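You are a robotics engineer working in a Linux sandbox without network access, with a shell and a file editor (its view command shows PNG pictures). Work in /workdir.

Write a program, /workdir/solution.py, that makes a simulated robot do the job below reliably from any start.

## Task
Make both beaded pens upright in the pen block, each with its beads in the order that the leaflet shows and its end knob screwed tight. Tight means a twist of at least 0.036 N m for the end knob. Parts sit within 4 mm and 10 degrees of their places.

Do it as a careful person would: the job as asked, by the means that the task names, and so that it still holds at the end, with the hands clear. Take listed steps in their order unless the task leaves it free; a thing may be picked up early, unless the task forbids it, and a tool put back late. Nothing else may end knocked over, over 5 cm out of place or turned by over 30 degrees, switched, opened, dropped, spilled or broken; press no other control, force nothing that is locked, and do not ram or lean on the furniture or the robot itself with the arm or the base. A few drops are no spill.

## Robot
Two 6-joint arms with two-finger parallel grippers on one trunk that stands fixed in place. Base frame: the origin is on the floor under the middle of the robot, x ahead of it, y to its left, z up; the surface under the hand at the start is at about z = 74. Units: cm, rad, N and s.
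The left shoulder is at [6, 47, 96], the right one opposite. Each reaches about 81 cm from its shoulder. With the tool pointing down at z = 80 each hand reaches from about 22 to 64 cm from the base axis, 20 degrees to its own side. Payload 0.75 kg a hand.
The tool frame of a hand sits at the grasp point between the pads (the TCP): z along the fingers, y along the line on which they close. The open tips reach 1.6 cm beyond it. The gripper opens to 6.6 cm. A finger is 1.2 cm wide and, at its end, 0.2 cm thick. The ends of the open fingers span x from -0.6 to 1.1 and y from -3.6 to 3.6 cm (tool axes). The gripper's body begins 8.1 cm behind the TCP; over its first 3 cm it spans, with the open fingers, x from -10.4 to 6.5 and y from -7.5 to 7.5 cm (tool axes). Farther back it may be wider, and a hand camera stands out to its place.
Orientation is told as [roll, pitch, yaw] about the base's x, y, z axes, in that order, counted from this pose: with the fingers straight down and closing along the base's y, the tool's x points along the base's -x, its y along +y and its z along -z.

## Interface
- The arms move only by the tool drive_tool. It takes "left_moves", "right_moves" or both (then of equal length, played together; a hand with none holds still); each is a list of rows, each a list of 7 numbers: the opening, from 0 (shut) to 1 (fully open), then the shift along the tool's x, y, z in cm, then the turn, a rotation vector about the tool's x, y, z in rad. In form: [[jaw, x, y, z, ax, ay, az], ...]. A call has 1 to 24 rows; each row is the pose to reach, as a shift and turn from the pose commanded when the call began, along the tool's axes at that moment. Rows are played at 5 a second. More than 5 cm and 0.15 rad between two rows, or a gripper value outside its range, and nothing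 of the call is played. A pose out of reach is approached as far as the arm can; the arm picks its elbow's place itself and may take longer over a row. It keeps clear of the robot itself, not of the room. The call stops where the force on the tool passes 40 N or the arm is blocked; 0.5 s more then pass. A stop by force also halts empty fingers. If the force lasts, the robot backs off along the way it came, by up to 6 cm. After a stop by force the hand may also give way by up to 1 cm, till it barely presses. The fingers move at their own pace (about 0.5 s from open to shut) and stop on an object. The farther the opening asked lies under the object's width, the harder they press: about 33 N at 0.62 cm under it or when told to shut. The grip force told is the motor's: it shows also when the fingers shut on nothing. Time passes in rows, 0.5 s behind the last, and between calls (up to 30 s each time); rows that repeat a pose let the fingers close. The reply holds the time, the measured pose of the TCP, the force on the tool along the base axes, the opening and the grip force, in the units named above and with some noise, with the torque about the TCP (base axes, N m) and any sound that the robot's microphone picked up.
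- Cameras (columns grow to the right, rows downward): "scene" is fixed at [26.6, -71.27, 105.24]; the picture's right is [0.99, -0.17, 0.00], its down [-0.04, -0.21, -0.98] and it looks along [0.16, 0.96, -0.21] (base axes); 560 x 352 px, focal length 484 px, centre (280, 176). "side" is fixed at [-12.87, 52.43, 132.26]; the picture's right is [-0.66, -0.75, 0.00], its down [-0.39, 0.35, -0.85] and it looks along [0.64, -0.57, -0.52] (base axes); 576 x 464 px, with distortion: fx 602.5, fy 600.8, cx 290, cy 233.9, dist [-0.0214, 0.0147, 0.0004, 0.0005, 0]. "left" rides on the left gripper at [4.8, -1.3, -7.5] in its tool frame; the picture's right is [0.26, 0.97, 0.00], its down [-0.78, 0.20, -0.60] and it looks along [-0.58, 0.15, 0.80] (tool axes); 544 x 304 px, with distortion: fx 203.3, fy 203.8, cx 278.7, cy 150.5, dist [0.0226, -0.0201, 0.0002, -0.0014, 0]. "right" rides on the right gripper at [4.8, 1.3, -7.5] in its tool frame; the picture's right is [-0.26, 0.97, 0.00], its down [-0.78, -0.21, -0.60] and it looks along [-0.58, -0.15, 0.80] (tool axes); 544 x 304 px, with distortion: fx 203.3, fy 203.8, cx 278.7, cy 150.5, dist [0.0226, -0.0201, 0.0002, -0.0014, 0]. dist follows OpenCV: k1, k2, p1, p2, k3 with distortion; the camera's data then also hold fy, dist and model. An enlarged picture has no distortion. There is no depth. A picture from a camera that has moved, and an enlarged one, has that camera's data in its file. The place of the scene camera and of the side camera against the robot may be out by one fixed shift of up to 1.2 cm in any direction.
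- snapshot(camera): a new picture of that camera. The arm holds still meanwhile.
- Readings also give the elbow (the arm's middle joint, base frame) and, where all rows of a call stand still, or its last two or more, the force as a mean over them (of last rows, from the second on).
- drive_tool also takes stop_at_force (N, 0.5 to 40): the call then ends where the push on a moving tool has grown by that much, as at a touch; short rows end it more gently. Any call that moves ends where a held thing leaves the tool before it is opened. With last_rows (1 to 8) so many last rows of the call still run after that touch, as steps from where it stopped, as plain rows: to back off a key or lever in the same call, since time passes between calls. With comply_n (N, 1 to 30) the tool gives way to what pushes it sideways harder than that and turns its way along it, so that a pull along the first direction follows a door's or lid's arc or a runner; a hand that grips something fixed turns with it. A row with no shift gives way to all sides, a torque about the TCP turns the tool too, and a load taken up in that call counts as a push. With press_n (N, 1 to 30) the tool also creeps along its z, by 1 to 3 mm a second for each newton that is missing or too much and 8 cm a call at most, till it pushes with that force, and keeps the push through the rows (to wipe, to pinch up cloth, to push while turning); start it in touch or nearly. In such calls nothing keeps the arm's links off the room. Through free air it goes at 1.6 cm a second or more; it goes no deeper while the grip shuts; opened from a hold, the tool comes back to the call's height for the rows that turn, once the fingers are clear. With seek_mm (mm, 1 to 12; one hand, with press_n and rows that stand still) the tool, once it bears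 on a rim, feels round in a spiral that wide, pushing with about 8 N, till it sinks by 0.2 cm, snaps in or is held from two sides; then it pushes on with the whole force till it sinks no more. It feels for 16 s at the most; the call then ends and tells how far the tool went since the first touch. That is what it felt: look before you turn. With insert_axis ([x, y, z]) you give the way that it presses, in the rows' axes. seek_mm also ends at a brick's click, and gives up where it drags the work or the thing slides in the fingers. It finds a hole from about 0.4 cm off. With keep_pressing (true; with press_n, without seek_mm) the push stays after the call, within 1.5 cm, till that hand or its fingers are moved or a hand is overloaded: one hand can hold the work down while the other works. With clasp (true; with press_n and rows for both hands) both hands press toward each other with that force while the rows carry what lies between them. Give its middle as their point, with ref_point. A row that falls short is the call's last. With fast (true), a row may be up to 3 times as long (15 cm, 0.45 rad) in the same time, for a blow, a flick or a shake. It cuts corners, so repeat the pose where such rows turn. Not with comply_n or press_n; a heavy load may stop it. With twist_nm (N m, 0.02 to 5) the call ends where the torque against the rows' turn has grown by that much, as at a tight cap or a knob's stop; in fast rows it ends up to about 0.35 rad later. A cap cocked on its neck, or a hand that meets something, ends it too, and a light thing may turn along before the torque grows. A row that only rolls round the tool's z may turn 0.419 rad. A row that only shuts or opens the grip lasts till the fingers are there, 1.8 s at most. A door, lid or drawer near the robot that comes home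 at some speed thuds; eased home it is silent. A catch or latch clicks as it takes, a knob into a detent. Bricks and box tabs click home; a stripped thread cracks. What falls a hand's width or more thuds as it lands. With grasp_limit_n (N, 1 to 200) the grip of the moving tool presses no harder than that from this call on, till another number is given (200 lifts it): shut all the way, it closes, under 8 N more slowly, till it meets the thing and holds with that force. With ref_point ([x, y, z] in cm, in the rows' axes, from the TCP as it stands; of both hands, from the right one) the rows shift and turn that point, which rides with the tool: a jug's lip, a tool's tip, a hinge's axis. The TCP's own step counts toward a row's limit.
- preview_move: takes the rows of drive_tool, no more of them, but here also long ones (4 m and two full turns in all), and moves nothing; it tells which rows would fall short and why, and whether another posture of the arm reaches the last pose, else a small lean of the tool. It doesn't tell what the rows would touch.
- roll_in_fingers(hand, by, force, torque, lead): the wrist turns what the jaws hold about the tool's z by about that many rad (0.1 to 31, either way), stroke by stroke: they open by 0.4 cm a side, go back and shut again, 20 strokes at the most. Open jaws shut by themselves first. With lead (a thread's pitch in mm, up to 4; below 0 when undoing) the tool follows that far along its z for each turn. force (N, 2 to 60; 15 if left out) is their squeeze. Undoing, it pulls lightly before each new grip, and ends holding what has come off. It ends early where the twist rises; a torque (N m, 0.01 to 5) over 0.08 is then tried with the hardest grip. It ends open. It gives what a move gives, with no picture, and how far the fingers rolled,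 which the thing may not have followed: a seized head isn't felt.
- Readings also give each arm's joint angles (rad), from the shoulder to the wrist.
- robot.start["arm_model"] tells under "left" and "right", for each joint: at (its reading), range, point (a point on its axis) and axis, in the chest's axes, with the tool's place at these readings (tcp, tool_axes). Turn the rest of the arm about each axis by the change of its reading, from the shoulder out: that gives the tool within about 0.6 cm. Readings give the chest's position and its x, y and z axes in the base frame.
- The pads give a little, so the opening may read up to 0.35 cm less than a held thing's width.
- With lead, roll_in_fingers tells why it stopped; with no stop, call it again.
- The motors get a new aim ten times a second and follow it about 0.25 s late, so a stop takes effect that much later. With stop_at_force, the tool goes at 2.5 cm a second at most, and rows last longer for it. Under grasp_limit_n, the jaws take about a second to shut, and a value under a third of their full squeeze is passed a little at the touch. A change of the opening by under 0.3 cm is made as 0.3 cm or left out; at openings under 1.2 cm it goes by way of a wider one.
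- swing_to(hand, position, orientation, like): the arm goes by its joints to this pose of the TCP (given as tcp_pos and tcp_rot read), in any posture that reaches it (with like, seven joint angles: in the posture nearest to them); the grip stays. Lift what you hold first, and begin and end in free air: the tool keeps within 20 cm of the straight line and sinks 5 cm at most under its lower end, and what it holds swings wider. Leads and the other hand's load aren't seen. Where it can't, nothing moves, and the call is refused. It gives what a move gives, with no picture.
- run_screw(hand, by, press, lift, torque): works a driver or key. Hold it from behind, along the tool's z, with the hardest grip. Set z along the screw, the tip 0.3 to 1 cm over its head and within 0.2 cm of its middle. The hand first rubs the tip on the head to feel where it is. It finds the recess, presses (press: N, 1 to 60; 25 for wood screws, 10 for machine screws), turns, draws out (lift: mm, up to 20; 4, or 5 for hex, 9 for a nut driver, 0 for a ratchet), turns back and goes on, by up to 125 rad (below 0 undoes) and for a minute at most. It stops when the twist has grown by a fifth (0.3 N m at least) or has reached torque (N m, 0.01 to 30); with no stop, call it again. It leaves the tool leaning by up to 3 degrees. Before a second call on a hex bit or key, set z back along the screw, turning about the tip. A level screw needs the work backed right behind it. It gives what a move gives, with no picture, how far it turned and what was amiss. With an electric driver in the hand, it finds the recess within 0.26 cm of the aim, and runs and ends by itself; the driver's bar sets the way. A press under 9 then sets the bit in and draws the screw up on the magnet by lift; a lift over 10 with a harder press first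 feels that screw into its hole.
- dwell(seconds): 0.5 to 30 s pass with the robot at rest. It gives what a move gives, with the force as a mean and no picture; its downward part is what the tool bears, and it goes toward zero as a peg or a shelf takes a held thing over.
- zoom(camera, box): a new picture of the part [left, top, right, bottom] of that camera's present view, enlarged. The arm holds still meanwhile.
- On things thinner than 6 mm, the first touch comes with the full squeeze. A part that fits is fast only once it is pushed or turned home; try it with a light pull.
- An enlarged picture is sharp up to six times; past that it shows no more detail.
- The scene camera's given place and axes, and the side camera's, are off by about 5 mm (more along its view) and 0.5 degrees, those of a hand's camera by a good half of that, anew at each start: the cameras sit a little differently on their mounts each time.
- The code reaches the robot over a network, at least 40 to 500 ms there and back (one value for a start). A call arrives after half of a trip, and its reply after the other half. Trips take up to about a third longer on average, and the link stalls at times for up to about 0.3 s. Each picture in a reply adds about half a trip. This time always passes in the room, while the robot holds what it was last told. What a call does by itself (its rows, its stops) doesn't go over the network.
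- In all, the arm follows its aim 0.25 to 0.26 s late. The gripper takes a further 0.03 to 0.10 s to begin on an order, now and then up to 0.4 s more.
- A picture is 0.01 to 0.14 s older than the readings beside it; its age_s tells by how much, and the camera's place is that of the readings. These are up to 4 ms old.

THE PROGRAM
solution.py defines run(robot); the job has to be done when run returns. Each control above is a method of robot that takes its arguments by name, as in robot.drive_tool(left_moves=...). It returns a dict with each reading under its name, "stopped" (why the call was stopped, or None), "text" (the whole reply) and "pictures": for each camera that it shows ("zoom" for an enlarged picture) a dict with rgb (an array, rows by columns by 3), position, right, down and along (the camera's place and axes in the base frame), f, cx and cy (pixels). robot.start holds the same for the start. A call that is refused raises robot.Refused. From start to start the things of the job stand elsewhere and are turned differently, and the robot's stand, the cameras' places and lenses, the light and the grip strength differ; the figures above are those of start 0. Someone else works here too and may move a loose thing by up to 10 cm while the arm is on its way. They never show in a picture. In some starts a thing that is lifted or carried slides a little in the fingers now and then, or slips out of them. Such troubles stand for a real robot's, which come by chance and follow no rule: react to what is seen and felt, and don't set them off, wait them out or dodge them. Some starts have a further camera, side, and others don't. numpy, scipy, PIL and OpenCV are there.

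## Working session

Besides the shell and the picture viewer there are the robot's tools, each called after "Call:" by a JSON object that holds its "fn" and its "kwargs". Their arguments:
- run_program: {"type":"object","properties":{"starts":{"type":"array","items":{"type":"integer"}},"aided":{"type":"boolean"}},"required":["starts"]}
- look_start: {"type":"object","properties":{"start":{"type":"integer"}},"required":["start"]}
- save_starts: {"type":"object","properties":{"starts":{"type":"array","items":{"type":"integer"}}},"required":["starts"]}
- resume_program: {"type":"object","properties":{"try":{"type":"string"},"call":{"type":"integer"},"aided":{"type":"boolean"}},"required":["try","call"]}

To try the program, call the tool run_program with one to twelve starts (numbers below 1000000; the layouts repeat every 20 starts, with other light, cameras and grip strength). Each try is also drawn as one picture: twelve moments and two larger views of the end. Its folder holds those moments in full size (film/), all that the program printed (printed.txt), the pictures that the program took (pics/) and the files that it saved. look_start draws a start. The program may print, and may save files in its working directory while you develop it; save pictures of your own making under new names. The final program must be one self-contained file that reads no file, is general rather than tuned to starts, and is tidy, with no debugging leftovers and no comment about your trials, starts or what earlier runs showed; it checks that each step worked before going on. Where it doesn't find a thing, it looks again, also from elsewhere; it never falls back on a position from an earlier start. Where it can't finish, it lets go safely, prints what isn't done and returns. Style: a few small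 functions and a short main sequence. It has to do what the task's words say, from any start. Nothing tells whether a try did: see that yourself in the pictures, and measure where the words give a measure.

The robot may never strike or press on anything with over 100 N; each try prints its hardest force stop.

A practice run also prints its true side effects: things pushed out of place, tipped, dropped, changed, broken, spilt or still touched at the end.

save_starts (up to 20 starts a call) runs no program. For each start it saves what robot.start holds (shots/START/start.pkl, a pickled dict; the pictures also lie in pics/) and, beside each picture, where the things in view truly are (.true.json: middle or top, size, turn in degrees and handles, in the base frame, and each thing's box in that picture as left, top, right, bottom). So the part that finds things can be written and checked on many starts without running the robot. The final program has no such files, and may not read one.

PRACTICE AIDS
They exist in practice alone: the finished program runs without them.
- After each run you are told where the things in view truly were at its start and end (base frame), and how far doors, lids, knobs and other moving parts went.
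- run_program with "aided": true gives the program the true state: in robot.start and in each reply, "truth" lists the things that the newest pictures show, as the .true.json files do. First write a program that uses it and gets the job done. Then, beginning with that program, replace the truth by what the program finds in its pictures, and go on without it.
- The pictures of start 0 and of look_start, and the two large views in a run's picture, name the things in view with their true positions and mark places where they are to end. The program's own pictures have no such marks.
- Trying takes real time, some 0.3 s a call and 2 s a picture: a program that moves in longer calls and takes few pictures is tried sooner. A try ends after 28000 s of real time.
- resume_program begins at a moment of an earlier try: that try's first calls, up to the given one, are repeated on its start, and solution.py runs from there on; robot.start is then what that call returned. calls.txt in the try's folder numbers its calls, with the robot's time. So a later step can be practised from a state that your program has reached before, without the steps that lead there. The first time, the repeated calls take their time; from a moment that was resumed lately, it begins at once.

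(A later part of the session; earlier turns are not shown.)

```bash
cd /workdir; cat dev/act.py
```

```text
# ---------------------------------------------------------------- choosing grasps

LEANS = np.arange(-4, 7) * .15
GRASPS = attitudes(HEADINGS, LEANS)[0]
FINGERTIPS = np.array([[-.2, 0, 1.7], [.85, 0, 1.7]])
STROKE = 2.7        # the last joint rolls between plus and minus this to turn a knob
PEN_LEANS = np.arange(-.55, -.1, .07)
PEN_PAD, PEN_GRIP = np.array([.3, 0, .9]), -1.8      # where a pen lies in the tool's frame; where on the pen
BEAD_PAD, KNOB_PAD = np.array([.35, 0, 1.25]), np.array([.05, 0, 1.35])
KNOB_HIGH, KNOB_LOW = 8.65, 8.3     # where a knob sits along its pen as its thread catches, and when it is tight


def pad(part):
    """Where a part is to lie in the tool's frame; a knob, on the axis about which the hand rolls."""
    return KNOB_PAD if part.name == 'knob' else BEAD_PAD


def gape(part):
    return 2 * RADIUS[part.name] + .9


def above_floor(places, axes, floor):
    """Raises poses of the tool till the fingertips are off the surface below."""
    lowest = (places[:, None] + FINGERTIPS @ axes.transpose(0, 2, 1))[..., 2].min(1)
    return places + (floor + .15 - lowest).clip(0)[:, None] * UP


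def grasps(room, arm, part):
    """The tool's place for each of the GRASPS on a loose part, and its cost."""
    floor = part.centre[2] - (HALF if part.axes[2, 2] > .97 else RADIUS)[part.name]
    places = above_floor(part.centre - GRASPS @ pad(part), GRASPS, min(floor, BOARD + .1))
    closing = GRASPS[:, :, 1] @ part.axes
    cost = room.cost(arm, places, GRASPS, gape(part)) + .3 * room.cost(arm, places + 3.5 * UP, GRASPS, gape(part))
    if part.name in ('green', 'yellow'):
        cost += 1.5 * np.cos(3 * bearing(closing)) ** 2
    return places, cost + 3 * closing[:, 2] ** 2


def by_lean(cost):
    return cost.reshape(len(HEADINGS), -1).min(0)


def tilts(part, axes, bores):
    """How far from upright a part is in each of some attitudes, for each way its bore may lie in the hand."""
    rise = axes[:, 2] @ bores.T
    return np.arccos((rise if part.name == 'knob' else np.abs(rise)).clip(-1, 1))


def free_spots(bench, room):
    """Some places on the mat with nothing near, from the middle outward."""
    clear = (room.layers[..., 6] < TABLE + .1) & (cv2.erode(cv2.dilate(bench.mat, disc(.3)), disc(2)) > 0) & (XS[:, None] > bench.front + 3)
    spots = CELLS[::12, ::12][clear[::12, ::12]]
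    return spots[np.argsort(norm(spots - [37, 0], axis=1))[:40:3]]


def choose(bench, part, onward, aside):
    """The best arm, place and axes to grasp a part with, and a spot to take it to first, if it needs one.

    onward tells for each arm what each of the LEANS costs in the work that the part is fetched for.
    """
    room, room_later = bench.room([part]), bench.room([part], bench.finished_pens())
    picks = {arm: grasps(room, arm, part) for arm in bench.arms}
    options = [(1e9, None, 0, None)]
    for arm, work in onward.items() if part.axes[2, 2] > .97 and not aside else ():
        total = picks[arm][1] + np.tile(work, len(HEADINGS))
        options.append((total.min(), arm, total.argmin(), None))
    askew = tilts(part, GRASPS[:len(LEANS)], part.axes[:, 2] @ GRASPS)
    for spot in free_spots(bench, room_later) if min(o[0] for o in options) > 3.5 else ():
        there = Thing(part.name, np.append(spot, TABLE + HALF[part.name]))
        puts = {arm: by_lean(grasps(room_later, arm, there)[1]) for arm in bench.arms}
        later = 2.5 + min((puts[arm] + work).min() for arm, work in onward.items())
        for arm in bench.arms:
            total = picks[arm][1] + (puts[arm][:, None] + 5 * askew ** 2).min(0) + later
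            options.append((total.min(), arm, total.argmin(), spot))
    _, arm, best, spot = min(options, key=lambda o: o[0])
    return (arm, picks[arm][0][best], GRASPS[best], spot) if arm else (None,) * 4


def upright_poses(arm, centre):
    """The tool's places and axes, all round, that hold its thing upright at a point."""
    axes = about(2, HEADINGS) @ righting(arm.hold[1][:, 2])
    return centre - axes @ arm.hold[0], axes


def best_upright(room, arm, centres, opening):
    """The best axes in which to hold a thing upright on its way through some points."""
    cost = sum(room.cost(arm, *upright_poses(arm, centre), opening) for centre in centres)
    if not np.isfinite(cost.min()):
        raise Trouble(f'the {arm.name} arm cannot hold the {arm.held} upright at {centres[0].round(1)}')
    return upright_poses(arm, centres[0])[1][cost.argmin()]


# ---------------------------------------------------------------- looking closely

def examine(bench, arm, part):
    """Looks at a loose part from several sides till its place and its bore are clear; tells whether it is there."""
    room, views, shape = bench.room(), [], BEADS[part.name]
    while len(views) < 4:
        views.append(peek(room, bench.use(arm), part.centre, 2.2, [v.place for v in views], .5 if len(views) < 2 else .8))
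        if len(views) > 1:
            centre, axes = fit_loose(views, part.name, part.centre)
            outline, ends = scores(views, shape[:1], centre, axes), scores(views, shape[1:], centre, axes)
            seen = (outline + ends).mean() > .52 if part.name == 'knob' else outline.max() > .27
            if not seen or not .3 < centre[2] - TABLE < 3:
                return False
            part.centre, part.axes = centre, axes
            if outline.min() > .55 * outline.max() and ends.max() > .25:
                return True
    return True


def locate(bench, part, plan):
    """Finds a loose part, searching the table anew if it is not where it was; gives the arm that saw it."""
    for count in (0, 3, 8):
        others = [thing for thing in bench.things if thing is not part and all(thing is not arm.held for arm in bench.arms)]
        spots = bench.find_loose(bench.survey(), part.name, others)[:count] if count else [part.centre]
        for spot in spots:
            part.centre, part.axes = spot, np.eye(3) if count else part.axes
            arm = plan()[0] or bench.arms[int(spot[1] < 0)]
            if norm(spot - arm.shoulder) < 80 and examine(bench, arm, part):
                return arm
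    raise Trouble(f'the {part} is not to be found')


def check_hold(arm):
    """Sees how the thing in a hand lies between the fingers; its distance from the camera counts only if it has slid."""
    thing, shape = arm.held, arm.held.shape()
    view = arm.look(arm.carried()[0] - 3.5 * arm.carried()[1][:, 2], 5) if isinstance(thing, Pen) else arm.look(arm.carried()[0], 1.4)
    before = arm.carried(view.q)
    near, far = (fit([view], shape, *before, shift, [swing, swing, .25]) for shift, swing in ((.08, .025), (.3, .2)))
    centre, axes, score = far if far[2] > near[2] + .07 else near
    if score < .2:
        raise Trouble(f'the {thing} is not as it should be in the hand')
    ray = unit(centre - view.place)
    if score == near[2]:
        centre = centre - .75 * ray * ((centre - before[0]) @ ray)
    place, tool = arm.pose(view.q)
    arm.hold = tool.T @ (centre - place), tool.T @ axes


# ---------------------------------------------------------------- taking and putting down

def come_down(arm, point, place, axes, below=0.0, **options):
    """Brings a point of the tool straight down to where it is at a pose, or below; tells whether nothing held it up."""
    arm.follow([arm.reach(place + 1.5 * UP, axes)], pace=1)
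    return arm.sink(point, place + axes @ point - below * UP, **options)


def touch_down(arm, place, axes):
    tips = FINGERTIPS.mean(0)
    if not come_down(arm, tips, place, axes) and arm.miss(tips, place + axes @ tips)[2] < -.5:
        raise Trouble(f'the {arm.name} hand has met something on its way down')


def pick(bench, arm, thing, place, axes, opening, force):
    arm.opening = opening
    travel(bench.room(), bench.use(arm), arm.reach(place + 3.5 * UP, axes))
    touch_down(arm, place, axes)
    arm.grip(0, force)
    if not .6 < arm.width < opening - .3:
        raise Trouble(f'the fingers did not close on the {thing}')
    arm.take(thing)
    arm.hold[0][1] = 0
    arm.glide(arm.pose()[0] + 3.2 * UP, axes)


def put_down(bench, arm, spot):
    """Sets the bead or knob in a hand on the mat, as nearly upright as the hand can."""
    part, room = arm.held, bench.room()
    bore = arm.hold[1][:, 2]
    axes = np.vstack([GRASPS, *(about(2, HEADINGS) @ righting(sign * bore) for sign in (1, -1))])
    askew = tilts(part, axes, bore)
    height = TABLE + .08 + np.where(askew < .15, HALF[part.name], RADIUS[part.name])
    places = np.c_[np.tile(spot, (len(axes), 1)), height] - axes @ arm.hold[0]
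    places = above_floor(places, axes, TABLE + np.abs(axes[:, 2, 1]) * gape(part) / 2)
    cost = room.cost(arm, places, axes, gape(part)) + 10 * askew ** 2
    place, axes = places[cost.argmin()], axes[cost.argmin()]
    travel(room, arm, arm.reach(place + 3.5 * UP, axes))
    touch_down(arm, place, axes)
    arm.release(gape(part) + .4)
    arm.glide(place + 4 * UP, axes)
    part.axes = np.eye(3)


def fetch(bench, part, onward, aside=False):
    """Takes a part up for some work, by way of a free spot if it lies askew or out of the way; gives the arm.

    With aside, it is only taken to such a spot.
    """
    plan = lambda: choose(bench, part, onward, aside)
    for _ in range(6):
        looked = locate(bench, part, plan)
        arm, place, axes, spot = plan()
        if arm is None:
            break
        if arm is looked:
            pick(bench, arm, part, place, axes, gape(part), 15)
            if spot is not None:
                put_down(bench, arm, spot)
            if spot is None or aside:
                return arm
    raise Trouble(f'there is no way to take the {part} upright')


def bring_forward(bench, part):
    """Moves a part that the standing pens would hide to a free spot."""
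    now, later = (min(grasps(room, arm, part)[1].min() for arm in bench.arms)
                  for room in (bench.room([part]), bench.room([part], bench.finished_pens())))
    if later > now + 1.5:
        fetch(bench, part, {arm: 4 * (LEANS - .3) ** 2 for arm in bench.arms}, aside=True)


# ---------------------------------------------------------------- standing the pens in the block

def examine_pen(bench, arm, pen):
    """Looks at a pen that is not in the block; tells whether it is there."""
    views = []
    for _ in range(2):
        views.append(peek(bench.room(), bench.use(arm), pen.point(-2.5), 5.5, [v.place for v in views], .35))
    ways = [(pen.centre, pen.axes), (pen.point(-7), pen.axes @ about(0, np.pi))]
    centre, axes, score = max((fit(views, pen.shape(), *way, .45, [.05, .05, 0]) for way in ways), key=lambda f: f[2])
    if score > .5:
        pen.centre, pen.axes = centre, axes
    return score > .5


def pen_grasps(room, arm, centre, heading):
    """The tool's places and axes on a lying pen for each of the PEN_LEANS, and their costs."""
    axes = attitude(heading, PEN_LEANS)
    places = above_floor(centre + PEN_GRIP * about(2, heading)[:, 0] - axes @ PEN_PAD, axes, centre[2] - .56 - .8 * (centre[2] > TABLE + 1.5))
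    return places, axes, room.cost(arm, places, axes, 2.4) + room.cost(arm, places + 3.5 * UP, axes, 2.4)


def choose_for_pen(bench, pen):
    """The best arm, place and axes to take a lying pen with, and where and how to lay it for the other arm, if need be."""
    room, upright = bench.room([pen]), attitudes(HEADINGS, np.pi / 2 + PEN_LEANS)[0]
    picks = {arm: pen_grasps(room, arm, pen.centre, bearing(pen.axes[:, 2])) for arm in bench.arms}
    inserts = {arm: by_lean(sum(room.cost(arm, bench.block.stand(pen) + (PEN_GRIP + lift) * UP - upright @ PEN_PAD, upright, 2.4)
                                for lift in (0, 5))) for arm in bench.arms}
    options = [(picks[arm][2] + inserts[arm], arm, None) for arm in bench.arms]
    for *spot, heading in lattice(np.arange(30, 52, 3), np.arange(-12, 20, 3), HEADINGS[::2]) if min(o[0].min() for o in options) > 12 else ():
        centre = np.append(spot, TABLE + .56)
        shaft = centre + 2.5 * UP + np.outer(np.linspace(-9, 9, 13), about(2, heading)[:, 0])
        if room.distance(shaft).min() > 2.9 and shaft[:, 0].min() > bench.front + 1:
            there = {arm: pen_grasps(room, arm, centre, heading)[2] for arm in bench.arms}
            later = 5 + min((there[arm] + inserts[arm]).min() for arm in bench.arms)
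            options += [(picks[arm][2] + there[arm] + later, arm, (centre, heading)) for arm in bench.arms]
    total, arm, relay = min(options, key=lambda o: o[0].min())
    if not np.isfinite(total.min()):
        raise Trouble(f'no arm can take the {pen} to its hole')
    return arm, picks[arm][0][total.argmin()], picks[arm][1][total.argmin()], relay


def lay_down(bench, arm, centre, heading):
    """Lays the pen in a hand on the table."""
    check_hold(arm)
    lying = about(2, heading) @ about(1, np.pi / 2)
    axes = attitude(heading, -np.arcsin(abs(arm.hold[1][2, 2])))
    place = above_floor((centre + .1 * UP - axes @ arm.hold[0])[None], axes[None], TABLE)[0]
    travel(bench.room(), arm, arm.reach(place + 4 * UP, axes))
    touch_down(arm, place, axes)
    pen = arm.held
    arm.release(2.4)
    arm.glide(place + 4 * UP, axes)
    pen.centre, pen.axes = centre, lying


def find_hole(bench, arm, pen):
    """Measures a pen's hole, and finds the block anew if it has been moved."""
    for searched in range(3):
        if searched:
            bench.move_block(*bench.find_block(bench.survey()))
        hole, views = bench.block.hole(pen), []
        for _ in range(2):
            views.append(peek(bench.room(), bench.use(arm), hole, 2.2, [v.place for v in views], .45))
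        centre, axes, _ = fit(views, HOLE, hole, np.eye(3), [.6, .6, .3], 0)
        if scores(views, HOLE, centre, axes).min() > .4:
            bench.block.centre = bench.block.centre + centre - hole
            return centre
    raise Trouble(f'the hole for the {pen} is not to be found')


def insert(bench, arm, pen):
    """Stands the pen in a hand in its hole."""
    hole = find_hole(bench, arm, pen)
    check_hold(arm)
    stand = hole + (PEN_END - SUNK) * UP
    axes = best_upright(bench.room(), arm, [stand, stand + 5 * UP], 2.4)
    travel(bench.room(), arm, arm.reach(stand + 6 * UP - axes @ arm.hold[0], axes), rest=2)
    check_hold(arm)
    axes = righting(axes @ arm.hold[1][:, 2]) @ axes
    place = stand - axes @ arm.hold[0]
    come_down(arm, arm.hold[0] - PEN_END * arm.hold[1][:, 2], place + SUNK * UP, axes, SUNK + .15, force=5)
    if arm.carried()[0][2] > stand[2] + .6:
        raise Trouble(f'the {pen} does not go into its hole')
    arm.release(3)
    pen.standing = True
    bench.move_block(bench.block.centre + (pen.point(SUNK - PEN_END) - hole) * [.5, .5, 0], bench.block.axes)
    arm.glide(arm.pose()[0] - 5 * axes[:, 2] + UP, axes, rest=2)
    check_standing(arm, pen)


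def check_standing(arm, pen):
    view = arm.look(pen.point(-2.5), 3.5)
    centre, axes, score = fit([view], pen.shape(), pen.centre, pen.axes, [.2, .2, .3], [.04, .04, 0])
    if score < .3:
        pen.standing = False
        raise Trouble(f'the {pen} does not stand in its hole')


def stand_pen(bench, pen):
    for _ in range(5):
        looked = choose_for_pen(bench, pen)[0]
        if not examine_pen(bench, looked, pen):
            pen.centre, pen.axes = bench.find_pen(bench.survey(), pen.name)
            continue
        arm, place, axes, relay = choose_for_pen(bench, pen)
        pick(bench, arm, pen, place, axes, 2.6, 24)
        if not relay:
            return insert(bench, arm, pen)
        lay_down(bench, arm, *relay)
    raise Trouble(f'the {pen} is not to be found')


def level_with_block(bench):
    """Takes the height of the block's top as the measure for both arms' heights."""
    pen = bench.pens[0]
    rise = BLOCK_TOP - find_hole(bench, bench.arms[int(bench.block.hole(pen)[1] < 0)], pen)[2]
    bench.block.centre[2] = BLOCK_TOP
    for arm in bench.arms:
        arm.errors[10] += rise


# ---------------------------------------------------------------- threading

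def threading_way(pen, part):
    """Where a bead hovers over the rod, and how far down it is taken."""
    half, seat = HALF[part.name], pen.seat(len(pen.beads))
    return PEN_END + half + 2, max(seat + .15, min(seat + .8, PEN_END - half - .7))


def threading_costs(bench, room, pen, part):
    """For each arm, what it costs to thread a bead that is held at each of the LEANS."""
    places = [bench.block.stand(pen) + z * UP - GRASPS @ pad(part) for z in threading_way(pen, part)]
    return {arm: by_lean(sum(room.cost(arm, p, GRASPS, 3) for p in places)) + 4 * (LEANS - .3) ** 2 + np.where(LEANS < .1, np.inf, 0)
            for arm in bench.arms}


def hover_over_rod(room, arm, tip, axes, doubt):
    """Brings the part in a hand over the end of a rod, looking at that from two sides; gives where it is.

    doubt tells how far off the rod's height may be.
    """
    over = tip + (HALF[arm.held.name] + 2) * UP - axes @ (arm.hold[0] + [max(1 - 3 * np.arccos(-axes[2, 2] * .9999), 0), 0, 0])
    views = [peek(room, arm, tip, 1.8, [over + axes @ arm.mount[0]], .7)]
    travel(room, arm, arm.reach(over, axes), rest=3)
    views.append(arm.look(tip - .4 * UP, 1.6))
    check_hold(arm)
    found = max((fit(views, ROD, tip + shift, np.eye(3), [.35, .35, doubt], [.02, .02, 0]) for shift in .45 * lattice([-1, 1], [-1, 1], [0])), key=lambda f: f[2])
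    guess = np.append(found[0][:2], tip[2])
    found = max((fit(views, ROD, guess + z * doubt * UP, found[1], [.06, .06, doubt / 2], [.01, .01, 0]) for z in (0, -1, 1)), key=lambda f: f[2])
    if scores(views, ROD, *found[:2]).min() < .35:
        raise Trouble('the end of the rod is not to be seen')
    return found[0]


def slip_over(bench, arm, pen):
    """Gets the bead in a hand onto a rod, with a light push that it must give way to; gives the rod's end and the tool's axes."""
    stand, half = bench.block.stand(pen), HALF[arm.held.name]
    for _ in range(3):
        axes = best_upright(bench.room([pen]), arm, [stand + z * UP for z in threading_way(pen, arm.held)], 3)
        tip = hover_over_rod(bench.room(), arm, stand + (PEN_END - .02) * UP, axes, .05)
        axes = righting(axes @ arm.hold[1][:, 2]) @ axes
        if come_down(arm, arm.hold[0], tip + half * UP - axes @ arm.hold[0], axes, .65):
            return tip, axes
        arm.glide(arm.pose()[0] + 3 * UP, axes)
    raise Trouble(f'the {arm.held} does not go onto the rod')


def thread(bench, pen):
    bead = bench.next_part(pen)
    arm = fetch(bench, bead, threading_costs(bench, bench.room([pen]), pen, bead))
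    tip, axes = slip_over(bench, arm, pen)
    stand, low = bench.block.stand(pen), threading_way(pen, bead)[1]
    on_rod = lambda z: np.append(stand[:2] + (tip - stand)[:2] * (z / PEN_END) ** 2, tip[2] - PEN_END + z)
    arm.glide(on_rod(max(low, PEN_END - HALF[bead.name] - 1.5)) - axes @ arm.hold[0], axes, pace=.4, touching=True, rest=3)
    check_through(arm, tip)
    arm.glide(on_rod(low) - axes @ arm.hold[0], axes, pace=.6, touching=True)
    arm.release(3.4)
    arm.play([arm.aim] * 2)
    seat = np.append(bead.centre[:2], on_rod(pen.seat(len(pen.beads)))[2])
    view = arm.look(seat, 2)
    bead.centre, bead.axes, score = fit([view], bead.shape()[:1], seat, bead.axes, [.25, .25, .1], [.03, .03, .5])
    arm.glide(np.append(arm.pose()[0][:2], tip[2] + 3.5), axes, pace=1.5)
    if score < .25 or filled(view, bead) < .3:
        raise Trouble(f'the {bead} is not on its pen')
    pen.beads.append(bead.name)
    bench.used_up(bead)


def check_through(arm, tip):
    """Sees that the rod has come out of the top of the bead in a hand."""
    centre, axes = arm.carried()
    length = tip[2] - centre[2]
    view = arm.look(centre + length / 2 * axes[:, 2], 1.8)
    found = fit([view], ROD[1:], centre + length * axes[:, 2], axes, [.04, .04, .1], [.03, .03, 0])


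# ---------------------------------------------------------------- the knobs

def choose_for_closing(bench, pen):
    """The arm that holds a pen, its axes for that, the arm that turns the knob, and where the pen is held meanwhile.

    The turning hand must point straight down; a pen that it cannot reach so is lifted nearer.
    """
    room, stand = bench.room([pen]), bench.block.stand(pen)
    axes, down = attitudes(HEADINGS, [1.15, 1.25, 1.35])[0], attitude(HEADINGS[::3], 0)
    options = []
    for holder, turner in itertools.permutations(bench.arms):
        def holding(centre):
            aside = wrap(bearing(axes[:, :, 2]) - bearing(centre - holder.shoulder))
            return room.cost(holder, centre + PEN_GRIP * UP - axes @ PEN_PAD, axes, 3) + .3 * aside ** 2

        def turning(centre):
            return sum(np.sort(room.cost(turner, np.tile(centre + z * UP, (len(down), 1)), down, 2.4))[-3] for z in (9.6, 13))

        options.append((holding(stand) + turning(stand), holder, turner, None))
        lifting = holding(stand) + holding(stand + 5 * UP) + 6
        for work in lattice(np.arange(32, 50, 4), np.arange(-12, 13, 4), [stand[2] + 1.5, stand[2] + 5.5]):
            if room.distance(work + np.outer([-6, -3, 0], UP)).min() > 3.4:
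                there = holding(work).reshape(len(HEADINGS), -1).min(0)
                options.append((lifting + np.tile(there, len(HEADINGS)) + turning(work) + .03 * norm(work - stand), holder, turner, work))
    total, holder, turner, work = min(options, key=lambda o: o[0].min())
    if not np.isfinite(total.min()):
        raise Trouble(f'no arm can hold the {pen}')
    return holder, axes[total.argmin()], turner, work


def hold_pen(bench, arm, pen, axes, work):
    """Grips a standing pen by its barrel, and carries it upright to where it is to be closed."""
    views, room = [], bench.room([pen])
    for _ in range(2):
        views.append(peek(bench.room(), bench.use(arm), pen.point(-2.5), 3.5, [v.place for v in views], 1.15))
    pen.centre, pen.axes, score = fit(views, pen.shape(), pen.centre, np.eye(3), [.4, .4, .1], [.04, .04, 0])
    if score < .4:
        bench.move_block(*bench.find_block(bench.survey()))
        raise Trouble(f'the {pen} is not where it was')
    place = pen.point(PEN_GRIP) - axes @ PEN_PAD
    arm.opening = 3.2
    travel(bench.room(), arm, arm.reach(place - 4.5 * axes[:, 2] + UP, axes))
    for back in (2, .8, .3, 0):
        arm.glide(place - back * axes[:, 2] + back / 4.5 * UP, axes)
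    arm.grip(0, 28)
    if not .7 < arm.width < 1.4:
        raise Trouble(f'the fingers did not close on the {pen}')
    arm.take(pen)
    arm.hold[0][1] = 0
    if work is not None:
        arm.glide(place + 5 * UP, axes, pace=.5, touching=True)
        pen.standing = False
        check_hold(arm)
        radial = attitude(bearing(work - arm.shoulder), 1.25)[:, 2]
        places, axes = upright_poses(arm, work)
        best = (room.cost(arm, places, axes, 1.2) + .6 * norm(axes[:, :, 2] - radial, axis=1) ** 2).argmin()
        travel(room, arm, arm.reach(places[best], axes[best]), rest=3)
    check_hold(arm)
    bench.holder = arm


def on_pen(holder, height):
    """The point at some height along the pen in a hand."""
    centre, axes = holder.carried()
    return centre + height * axes[:, 2]


def stays_on(turner):
    """Draws the hand up with a light grip; tells whether the knob has stayed behind on the pen."""
    turner.grip(0, 9)
    try:
        turner.glide(turner.pose()[0] + 3 * UP, touching=True, rest=2)
    except Stopped:
        turner.play([turner.aim] * 3)
    return turner.width < .6


def measure_end(holder, point, height):
    """Corrects how the pen lies in a hand by where its point at some height was seen; gives its axes."""
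    place, tool = holder.pose()
    axes = righting(unit(point - on_pen(holder, PEN_GRIP))).T
    holder.hold = tool.T @ (point - height * axes[:, 2] - place), tool.T @ axes
    return axes


def straight_down(turner, holder, roll):
    """The tool's axes over the pen in the other hand, with the last joint at some reading."""
    over = on_pen(holder, 12)
    q = turner.reach(over, attitude(bearing(over - turner.shoulder), 0))
    return turner.pose(np.append(q[:5], roll))[1]


def start_knob(bench, holder, turner):
    """Sets the knob in a hand on the rod, and turns it till its thread has caught."""
    for _ in range(5):
        axes = straight_down(turner, holder, .2 - STROKE)
        tip = hover_over_rod(bench.room(), turner, on_pen(holder, PEN_END), axes, .12)
        axes, bore = measure_end(holder, tip, PEN_END) @ axes, turner.hold[0] - HALF['knob'] * turner.hold[1][:, 2]
        come_down(turner, bore, tip - axes @ bore, axes, .6, force=2.5)
        turner.roll(STROKE)
        if stays_on(turner):
            bench.used_up(turner.held)
            turner.held, holder.held.capped = None, True
            return
        turner.grip(0, 15)
    raise Trouble('the knob does not catch its thread')


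def reach_for_knob(bench, holder, turner):
    """Looks at the knob on a pen, and brings the open fingers down beside it."""
    turner.grip(2.4)
    axes, knob, room = straight_down(turner, holder, -STROKE), on_pen(holder, KNOB_HIGH), bench.room()
    over = knob + 3 * UP - axes @ KNOB_PAD
    views = [peek(room, turner, knob, 1.8, [over + axes @ turner.mount[0]], .7)]
    travel(room, turner, turner.reach(over, axes), rest=3)
    views.append(turner.look(knob, 1.6))
    centre, upright, score = fit(views, KNOB, knob, holder.carried()[1], [.3, .3, .2], [.02, .02, .25])
    if score < .45:
        raise Trouble(f'the knob is not to be seen on the {holder.held}')
    axes = measure_end(holder, centre, KNOB_HIGH) @ axes
    come_down(turner, KNOB_PAD, centre - axes @ KNOB_PAD, axes, .15)


def screw(turner, holder):
    """Turns a knob down its thread, stroke by stroke, till the twist rises twice in a row."""
    turned, seated = 0, 0
    while seated < 2:
        if turned > 60:
            raise Trouble('the knob does not get tight')
        for _ in range(6):
            miss = turner.miss(KNOB_PAD, on_pen(holder, KNOB_LOW + .05))
            if norm(miss * [1, 1, .55]) < .16:
                break
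            turner.shift(miss)
        turner.grip(0, 22 if seated else 14)
        if not .9 < turner.width < 1.4:
            raise Trouble('the knob is no longer on the rod')
        before = turner.q[5]
        seated = seated + 1 if turner.roll(STROKE, .12 if seated else .4, twist_nm=.06 if seated else .05) else 0
        turned += turner.q[5] - before
        turner.grip(2.4)
        if seated < 2:
            turner.roll(0 if seated else -STROKE)


def close(bench, pen):
    holder, axes, turner, work = choose_for_closing(bench, pen)
    if not pen.capped:
        fetch(bench, bench.next_part(pen), {turner: np.where(LEANS == 0, 0, np.inf)})
    hold_pen(bench, holder, pen, axes, work)
    if not pen.capped:
        start_knob(bench, holder, turner)
    reach_for_knob(bench, holder, turner)
    screw(turner, holder)
    pen.closed = True
    turner.glide(turner.pose()[0] + 4 * UP)
    bench.park(turner)
    let_go(bench, holder)


def let_go(bench, arm):
    """Leaves the pen in a hand standing in its hole."""
    pen, bench.holder = arm.held, None
    if not pen.standing:
        return insert(bench, arm, pen)
    arm.release(3.2)
    place, axes = arm.pose()
    arm.glide(place - 5 * axes[:, 2] + UP, axes, rest=2)
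    check_standing(arm, pen)


# ---------------------------------------------------------------- the job

def recover(bench):
    """After trouble: gets the hands clear, and puts down what they still hold."""
    for arm in sorted(bench.arms, key=lambda a: a is bench.holder):
        if arm.held and (arm.width < .6 or arm.opening > 0):
            arm.held = None
        if isinstance(arm.held, Pen):
            let_go(bench, arm)
            continue
        if not arm.held:
            arm.grip(3.4)
        place, axes = arm.pose()
        on_rod = any(pen.standing and norm((place - pen.centre)[:2]) < 4 for pen in bench.pens)
        if place[2] < 95 or bench.holder:
            arm.glide(place + (max(95 - place[2], 3) if on_rod else 3) * UP, axes, touching=True)
        if arm.held:
            put_down(bench, arm, free_spots(bench, bench.room())[0])
        bench.park(arm)


def attempt(step, bench, *things):
    for tries_left in (3, 2, 1, 0):
        try:
            return step(bench, *things)
        except Trouble as trouble:
            print(trouble)
            recover(bench)
            if not tries_left:
                raise


def build(bench):
    views = bench.survey()
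    bench.take_stock(views, calibrate(bench.arms, views))
    attempt(level_with_block, bench)
    for part in bench.loose:
        attempt(bring_forward, bench, part)
    for pen in sorted(bench.pens, key=lambda p: -norm(bench.block.hole(p) - bench.arms[int(p.centre[1] < 0)].shoulder)):
        attempt(stand_pen, bench, pen)
    for pen in bench.pens * 5:
        attempt(thread, bench, pen)
    for pen in bench.pens:
        attempt(close, bench, pen)
    bench.park(*bench.arms)


def run(robot):
    bench = Bench(robot)
    try:
        build(bench)
    except (Trouble, robot.Refused) as trouble:
        print('Not done:', trouble)
```

```bash
cd /workdir; cat dev/vis.py dev/map.py
```

```text
# ---------------------------------------------------------------- parts and how they look

# hue, its tolerance, least and most saturation
COLOURS = {'purple': (283, 25, .27, 1.1), 'white': (None, None, -.1, .3), 'green': (105, 20, .38, 1.1), 'red': (2, 9, .56, 1.1),
           'yellow': (48, 10, .55, 1.1), 'blue': (214, 16, .33, 1.1), 'orange': (26, 8, .63, 1.1), 'pink': (-14, 14, .22, .57),
           'gold': (39, 13, .63, 1.1), 'teal': (170, 20, .35, 1.1), 'wood': (20, 16, .3, .75)}
SHADES = {'dark': -2, 'bright': 1}
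BLACK = np.log(45)


def likeness(rgb, colour):
    """How well each pixel has a colour, from 0 to 1."""
    hue, tolerance, least, most = COLOURS[colour]
    h, s, v = cv2.split(cv2.cvtColor(rgb.astype(np.float32) / 255, cv2.COLOR_RGB2HSV))
    if hue is None:
        tone = np.minimum((.065 - np.abs(1 - rgb[..., ::2].sum(2) / (2.0 * rgb[..., 1] + 2))) / .04, (v - .35) / .1).astype(np.float32)
    else:
        tone = (tolerance - np.abs((h - hue + 180) % 360 - 180)) / (.6 * tolerance)
    return np.clip(np.minimum.reduce([tone, (s - least) / .08, (most - s) / .08, (v - .16) / .08]) + .5, 0, 1)


def lathe(profile, sides=24):
    """The corners of a body of revolution about z, from its (radius, height) pairs."""
    angles = np.arange(sides) * 2 * np.pi / sides
    return np.array([(r * np.cos(a), r * np.sin(a), z) for r, z in profile for a in angles], np.float32)


def outlines(corners, count=56):
    """Points and outward normals spread along the convex hulls of many sets of pixels."""
    angles = np.arange(40, dtype=np.float32) * np.float32(np.pi / 20) + np.float32(.03)
    extreme = (np.stack([np.cos(angles), np.sin(angles)], 1) @ corners.transpose(0, 2, 1)).argmax(2)
    rows = np.arange(len(corners))[:, None]
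    hull = corners[rows, extreme]
    sides = np.roll(hull, -1, 1) - hull
    lengths = np.sqrt((sides ** 2).sum(2)) + 1e-5
    ends = lengths.cumsum(1) / lengths.sum(1, keepdims=True)
    marks = (np.arange(count) + .5) / count
    side = np.searchsorted((ends + rows).ravel(), marks + rows) - 40 * rows
    along = sides[rows, side] / lengths[rows, side, None]
    back = (ends[rows, side] - marks) * lengths.sum(1, keepdims=True)
    return hull[rows, side] + sides[rows, side] - along * back[..., None], along[..., ::-1] * [1, -1]


def rate(views, part, centres, axes, blur):
    """How well a part's outlines, at each of many poses, lie on edges of the right colours."""
    total = np.zeros(len(centres))
    for view in views:
        for corners, colour, weight, face in part:
            middle = centres.mean(0) + axes[0] @ corners.mean(0)
            step = max(blur * view.f / norm(middle - view.place), 1.3)
            pixels = view.project(centres[:, None] + corners @ axes.transpose(0, 2, 1))
            points, normals = outlines(pixels.reshape(len(centres), -1, 2).astype(np.float32))
            layers = view.layers(colour, step)
            inner, outer = (cv2.remap(layers, (points + side * step * normals).astype(np.float32), None, cv2.INTER_LINEAR,
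                                      borderMode=cv2.BORDER_REPLICATE) for side in (-1, 1))
            change = inner - outer
            contrast = np.sqrt((change[..., :3] ** 2).sum(2))
            if colour in SHADES:
                score = np.tanh(SHADES[colour] * change[..., :3].mean(2))
            else:
                score = (contrast / (contrast + .25) + min(blur / .04, 1) * change[..., 3]) / 2 * (np.minimum(inner, outer)[..., :3].max(2) > BLACK)
            facing = np.clip(4 * face * (axes[:, :, 2] * unit(view.place - centres)).sum(1) - .6, 0, 1) if face else 1
            total += weight * facing * score.mean(1)
    return total / len(views)


def fit(views, part, centre, axes, shift, swing):
    """Moves a part from a guess onto its outlines in the views; gives its centre, axes and score.

    shift (cm) and swing (rad) tell how far off the guess may be, along and about its own axes.
    """
    random = np.random.default_rng(0)
    spread = np.r_[np.ones(3) * shift, np.ones(3) * swing]
    mean, root = np.zeros(6), np.eye(6)
    for blur in np.repeat(np.geomspace(max(np.max(shift) / 2, .04), .01, 6), 3):
        tries = mean + random.standard_normal((160, 6)) @ root
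        centres = centre + (tries[:, :3] * spread[:3]) @ axes.T
        turned = axes @ Rotation.from_rotvec(tries[:, 3:] * spread[3:]).as_matrix()
        scores = rate(views, part, centres, turned, blur) - .004 * (tries ** 2).sum(1)
        best = tries[np.argsort(-scores)[:20]]
        root = np.linalg.cholesky(.75 * (best - mean).T @ (best - mean) / len(best) + .25 * root.T @ root).T
        mean = best.mean(0)
    centre, axes = centre + axes @ (mean[:3] * spread[:3]), axes @ turn(mean[3:] * spread[3:])
    return centre, axes, rate(views, part, centre[None], axes[None], .03)[0]


def ball(radius, height):
    angles = np.linspace(-1, 1, 9) * np.arcsin(height / 2 / radius)
    return lathe(zip(radius * np.cos(angles), radius * np.sin(angles)), 18)


def bead(body, colour, depth):
    """Pieces of a part: corners, colour, weight, and the end of the axis from which alone it shows."""
    return [(body, colour, 1, 0)] + [(lathe([(.175, face * depth)], 12), 'dark', .5, face) for face in (1, -1)]


FACETED = lathe([(.52, -.745), (.97, -.355), (.97, .355), (.52, .745)], 6)
SPACER = lathe([(.59, -.5), (.715, -.365), (.715, .365), (.59, .5)], 16)
KNOB = [(lathe([(.632, -.6), (.632, .44), (.413, .7)], 12), None, 1, 0), (lathe([(.632, .44), (.413, .7)], 12), None, 1, 0),
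        (lathe([(.413, .7)], 12), 'bright', .7, 1)]
HOLE = [(lathe([(.65, 0)]), 'dark', 1, 0)]
ROD = [(lathe([(.15, -length), (.15, -.2), (.065, 0)], 12), None, 1, 0) for length in (2.5, .45)] + [(lathe([(.065, 0)], 12), None, .6, 1)]
BEADS = {c: bead(ball(.8, 1.43), c, .6) for c in ('purple', 'red', 'blue', 'pink')}
BEADS.update({c: bead(ball(1.05, 1.93), c, .875) for c in ('white', 'orange')})
BEADS.update({c: bead(FACETED, c, .655) for c in ('green', 'yellow')})
BEADS['gold'] = bead(SPACER, 'gold', .43) + [(lathe([(.59, .5)], 16), None, .5, 1)]
BEADS['knob'] = KNOB
RADIUS = {name: norm(pieces[0][0][:, :2], axis=1).max() for name, pieces in BEADS.items()}
HALF = dict(purple=.715, red=.715, blue=.715, pink=.715, white=.965, orange=.965, green=.745, yellow=.745, gold=.5, knob=.68)


def fit_loose(views, name, centre):
    """Finds a bead or a knob that may lie any way up; gives its centre and axes."""
    part = BEADS[name]
    radius = norm(part[0][0], axis=1).mean()
    turns = Rotation.random(1500, 0).as_matrix()
    found = [fit(views, part, centre, np.eye(3), .45, [0, 0, .4])]
    centre = fit(views, [(ball(radius, 1.9 * radius), part[0][1], 1, 0)], centre, np.eye(3), .45, 0)[0]
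    found.append(fit(views, part, centre, np.eye(3), .1, [0, 0, .4]))
    for axes in turns[np.argsort(-rate(views, part, np.tile(centre, (len(turns), 1)), turns, .07))[:3]]:
        found.append(fit(views, part, centre, axes, .08, .12))
    centre, axes, _ = max(found, key=lambda f: f[2] + .05 * (f[1][2, 2] > .9999))
    return centre, axes @ about(0, np.pi * (axes[2, 2] < 0 and name != 'knob'))


def filled(view, thing):
    """The share of a bead's outline that is filled with its colour."""
    mask = np.zeros(view.rgb.shape[:2], np.uint8)
    corners = view.project(thing.centre + .85 * thing.pieces()[0] @ thing.axes.T)
    cv2.fillConvexPoly(mask, cv2.convexHull(corners.astype(np.int32)), 1)
    return cv2.mean(likeness(view.rgb, thing.name), mask)[0]


def scores(views, part, centre, axes):
    """How well a part at a pose shows in each view."""
    return np.array([rate([view], part, centre[None], axes[None], .03)[0] for view in views])


# ---------------------------------------------------------------- the table from above

TABLE, BOARD, CELL = 74.0, 74.9, .2
XS, YS = np.arange(16, 84, CELL), np.arange(-56, 56, CELL)
CELLS = lattice(XS, YS).reshape(len(XS), len(YS), 2)
STENCIL = CELL * np.arange(-75, 76)


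def cell(points):
    """The index into a map of the table at some points."""
    return tuple(np.clip(np.rint((points[..., k] - axis[0]) / CELL).astype(int), 0, len(axis) - 1) for k, axis in enumerate((XS, YS)))


def disc(radius):
    reach = np.arange(-int(radius / CELL + .5), int(radius / CELL + .5) + 1)
    return (np.hypot(*np.meshgrid(reach, reach)) <= radius / CELL + .3).astype(np.uint8)


def sample(view, image, points):
    """What an image of a view shows at some points; NaN outside it and where the black hands hide them."""
    hands = cv2.morphologyEx((view.rgb.max(2) < 70).astype(np.uint8), cv2.MORPH_OPEN, np.ones((15, 15)), borderValue=0)
    image = image.astype(np.float32)
    image[cv2.dilate(hands, np.ones((9, 9))) > 0] = np.nan
    pixels = view.project(points).reshape(*points.shape[:2], 2).astype(np.float32)
    return cv2.remap(image, pixels, None, cv2.INTER_LINEAR, borderValue=(np.nan,) * 4)


def level(z):
    return np.dstack([CELLS, np.full(CELLS.shape[:2], z)])


def mosaic(views, z):
    """The plane at a height as most views show it."""
    stack = np.sort([sample(v, v.rgb, level(z)) for v in views], 0)
    middle = np.isfinite(stack).sum(0, keepdims=True) // 2
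    return np.nan_to_num(np.take_along_axis(stack, middle, 0)[0])


def carve(views, ground):
    """How high things may stand: all that no two views see the table through."""
    coarse, heights = CELLS[::3, ::3], np.arange(TABLE + .6, TABLE + 22, .7)
    points = np.concatenate([np.dstack([coarse, np.full(coarse.shape[:2], z)]) for z in heights])
    clear, seen = np.zeros((2, *points.shape[:2]))
    for view in views:
        change = np.log(sample(view, view.rgb, level(TABLE)) + 10) - np.log(ground + 10)
        change = np.abs(change - np.nanmedian(change[::4, ::4], (0, 1))).max(2)
        change = cv2.dilate(np.nan_to_num(change, nan=-1), np.ones((3, 3)))
        drop = (view.place[2] - TABLE) / np.maximum(view.place[2] - points[..., 2:], 1e-3)
        feet = (view.place[:2] + (points[..., :2] - view.place[:2]) * drop - CELLS[0, 0]) / CELL
        behind = cv2.remap(change, feet[..., ::-1].astype(np.float32), None, cv2.INTER_NEAREST, borderValue=-1)
        seen += behind >= 0
        clear += (behind >= 0) & (behind < .13)
    solid = ((seen >= 3) & (clear < np.maximum(2, .2 * seen))).reshape(len(heights), *coarse.shape[:2])
    top = TABLE + .7 * np.cumprod(solid, 0).sum(0)
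    return cv2.resize(top, None, fx=3, fy=3, interpolation=cv2.INTER_NEAREST)[1:len(XS) + 1, 1:len(YS) + 1]


def slopes(points):
    """The heights of steep slopes, as the leaflet's, that lead up to some points; strays don't count."""
    cones = points[:, 2] - 2.1 * norm(CELLS[1::4, 1::4, None] - points[:, :2], axis=3)
    third = np.sort(np.dstack([cones, np.full((*cones.shape[:2], 3), TABLE)]), 2)[..., -3]
    return cv2.resize(third.astype(np.float32), (len(YS), len(XS)))


def average(maps):
    """The mean of the views' maps, a little less where few views see a place."""
    return (np.nansum(maps, 0) / (np.isfinite(maps).sum(0) + .5)).astype(np.float32)


def coloured(views, colour, z):
    """The share of the views that show a colour at each place of a plane."""
    return average([sample(v, likeness(v.rgb, colour), level(z)) for v in views])


def gleaming(views, radius, z):
    """The share of the views that show a bright spot of some size at each place of a plane."""
    maps = []
    for view in views:
        tone = sample(view, cv2.GaussianBlur(np.log(view.rgb[..., 0] + 10.0), (0, 0), .7), level(z))
        spot, around = (cv2.morphologyEx(np.nan_to_num(tone, nan=9), cv2.MORPH_OPEN, disc(k * radius)) for k in (.5, 1.35))
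        maps.append(np.tanh((spot - around) / .1) + 0 * tone)
    return average(maps)


def stencil(image, yaw, regions):
    """At each place, a weighted sum of a map's means over some regions around it."""
    u, v = (lattice(STENCIL, STENCIL) @ about(2, yaw)[:2, :2]).T.reshape(2, len(STENCIL), -1)
    kernel = sum(weight * mask / mask.sum() for weight, mask in regions(u, v))
    rim = min(np.flatnonzero(kernel.any(0))[0], np.flatnonzero(kernel.any(1))[0])
    return cv2.filter2D(image, -1, kernel[rim:len(kernel) - rim, rim:len(kernel) - rim].astype(np.float32))


def find_oblong(image, length, width, holes=()):
    """The best place for a rectangle in a map: its score, its centre and its axes."""
    def regions(u, v):
        outside = np.maximum(np.abs(u) - length / 2, np.abs(v) - width / 2)
        return [(1, outside < -.1), (-.5, np.abs(outside - .9) < .5)] + [(-.25, np.hypot(u - at, v) < .5) for at in holes]

    yaw = 0
    for step in (.1, .012):
        yaw = max(yaw + step * np.arange(-16, 16) if step > .05 else yaw + step * np.arange(-6, 7),
                  key=lambda angle: stencil(image, angle, regions).max())
    score = stencil(image, yaw, regions)
    return score.max(), CELLS[np.unravel_index(score.argmax(), score.shape)], about(2, yaw)


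def blobs(image, radius, inside=1, outside=-1):
    return stencil(image, 0, lambda u, v: [(inside, np.hypot(u, v) < .85 * radius), (outside, np.abs(np.hypot(u, v) - radius - .7) < .3)])


def summits(score, least):
    """The cells of a map's local maxima, best first."""
    return sorted(map(tuple, np.argwhere((score >= cv2.dilate(score, disc(1.0))) & (score > least))), key=lambda at: -score[at])


def find_spots(views, name, free, mat):
    """The places that look most like a bead or a knob, best first."""
    colour, radius, heights = ('white', .55, (1.2, 2.1)) if name == 'knob' else (name, RADIUS[name], (.9, 1.9))
    backdrop = dict(white=-.4, gold=.2).get(colour, 0) * coloured(views, 'wood', BOARD) + (.2 * (mat - 1) if name == 'knob' else 0)
    scores = []
    for z in TABLE + np.array(heights):
        share = coloured(views, colour, z)
        scores.append(blobs(share, radius) + blobs(backdrop.astype(np.float32), radius, 0, 1))
        if name == 'white':
            scores[-1] = np.maximum(scores[-1], blobs(share * gleaming(views, radius, z), .9, 1, -2))
    return [np.append(CELLS[at], TABLE + heights[int(scores[1][at] > scores[0][at])]) for at in summits(np.maximum(*scores) * free, .2)]
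```

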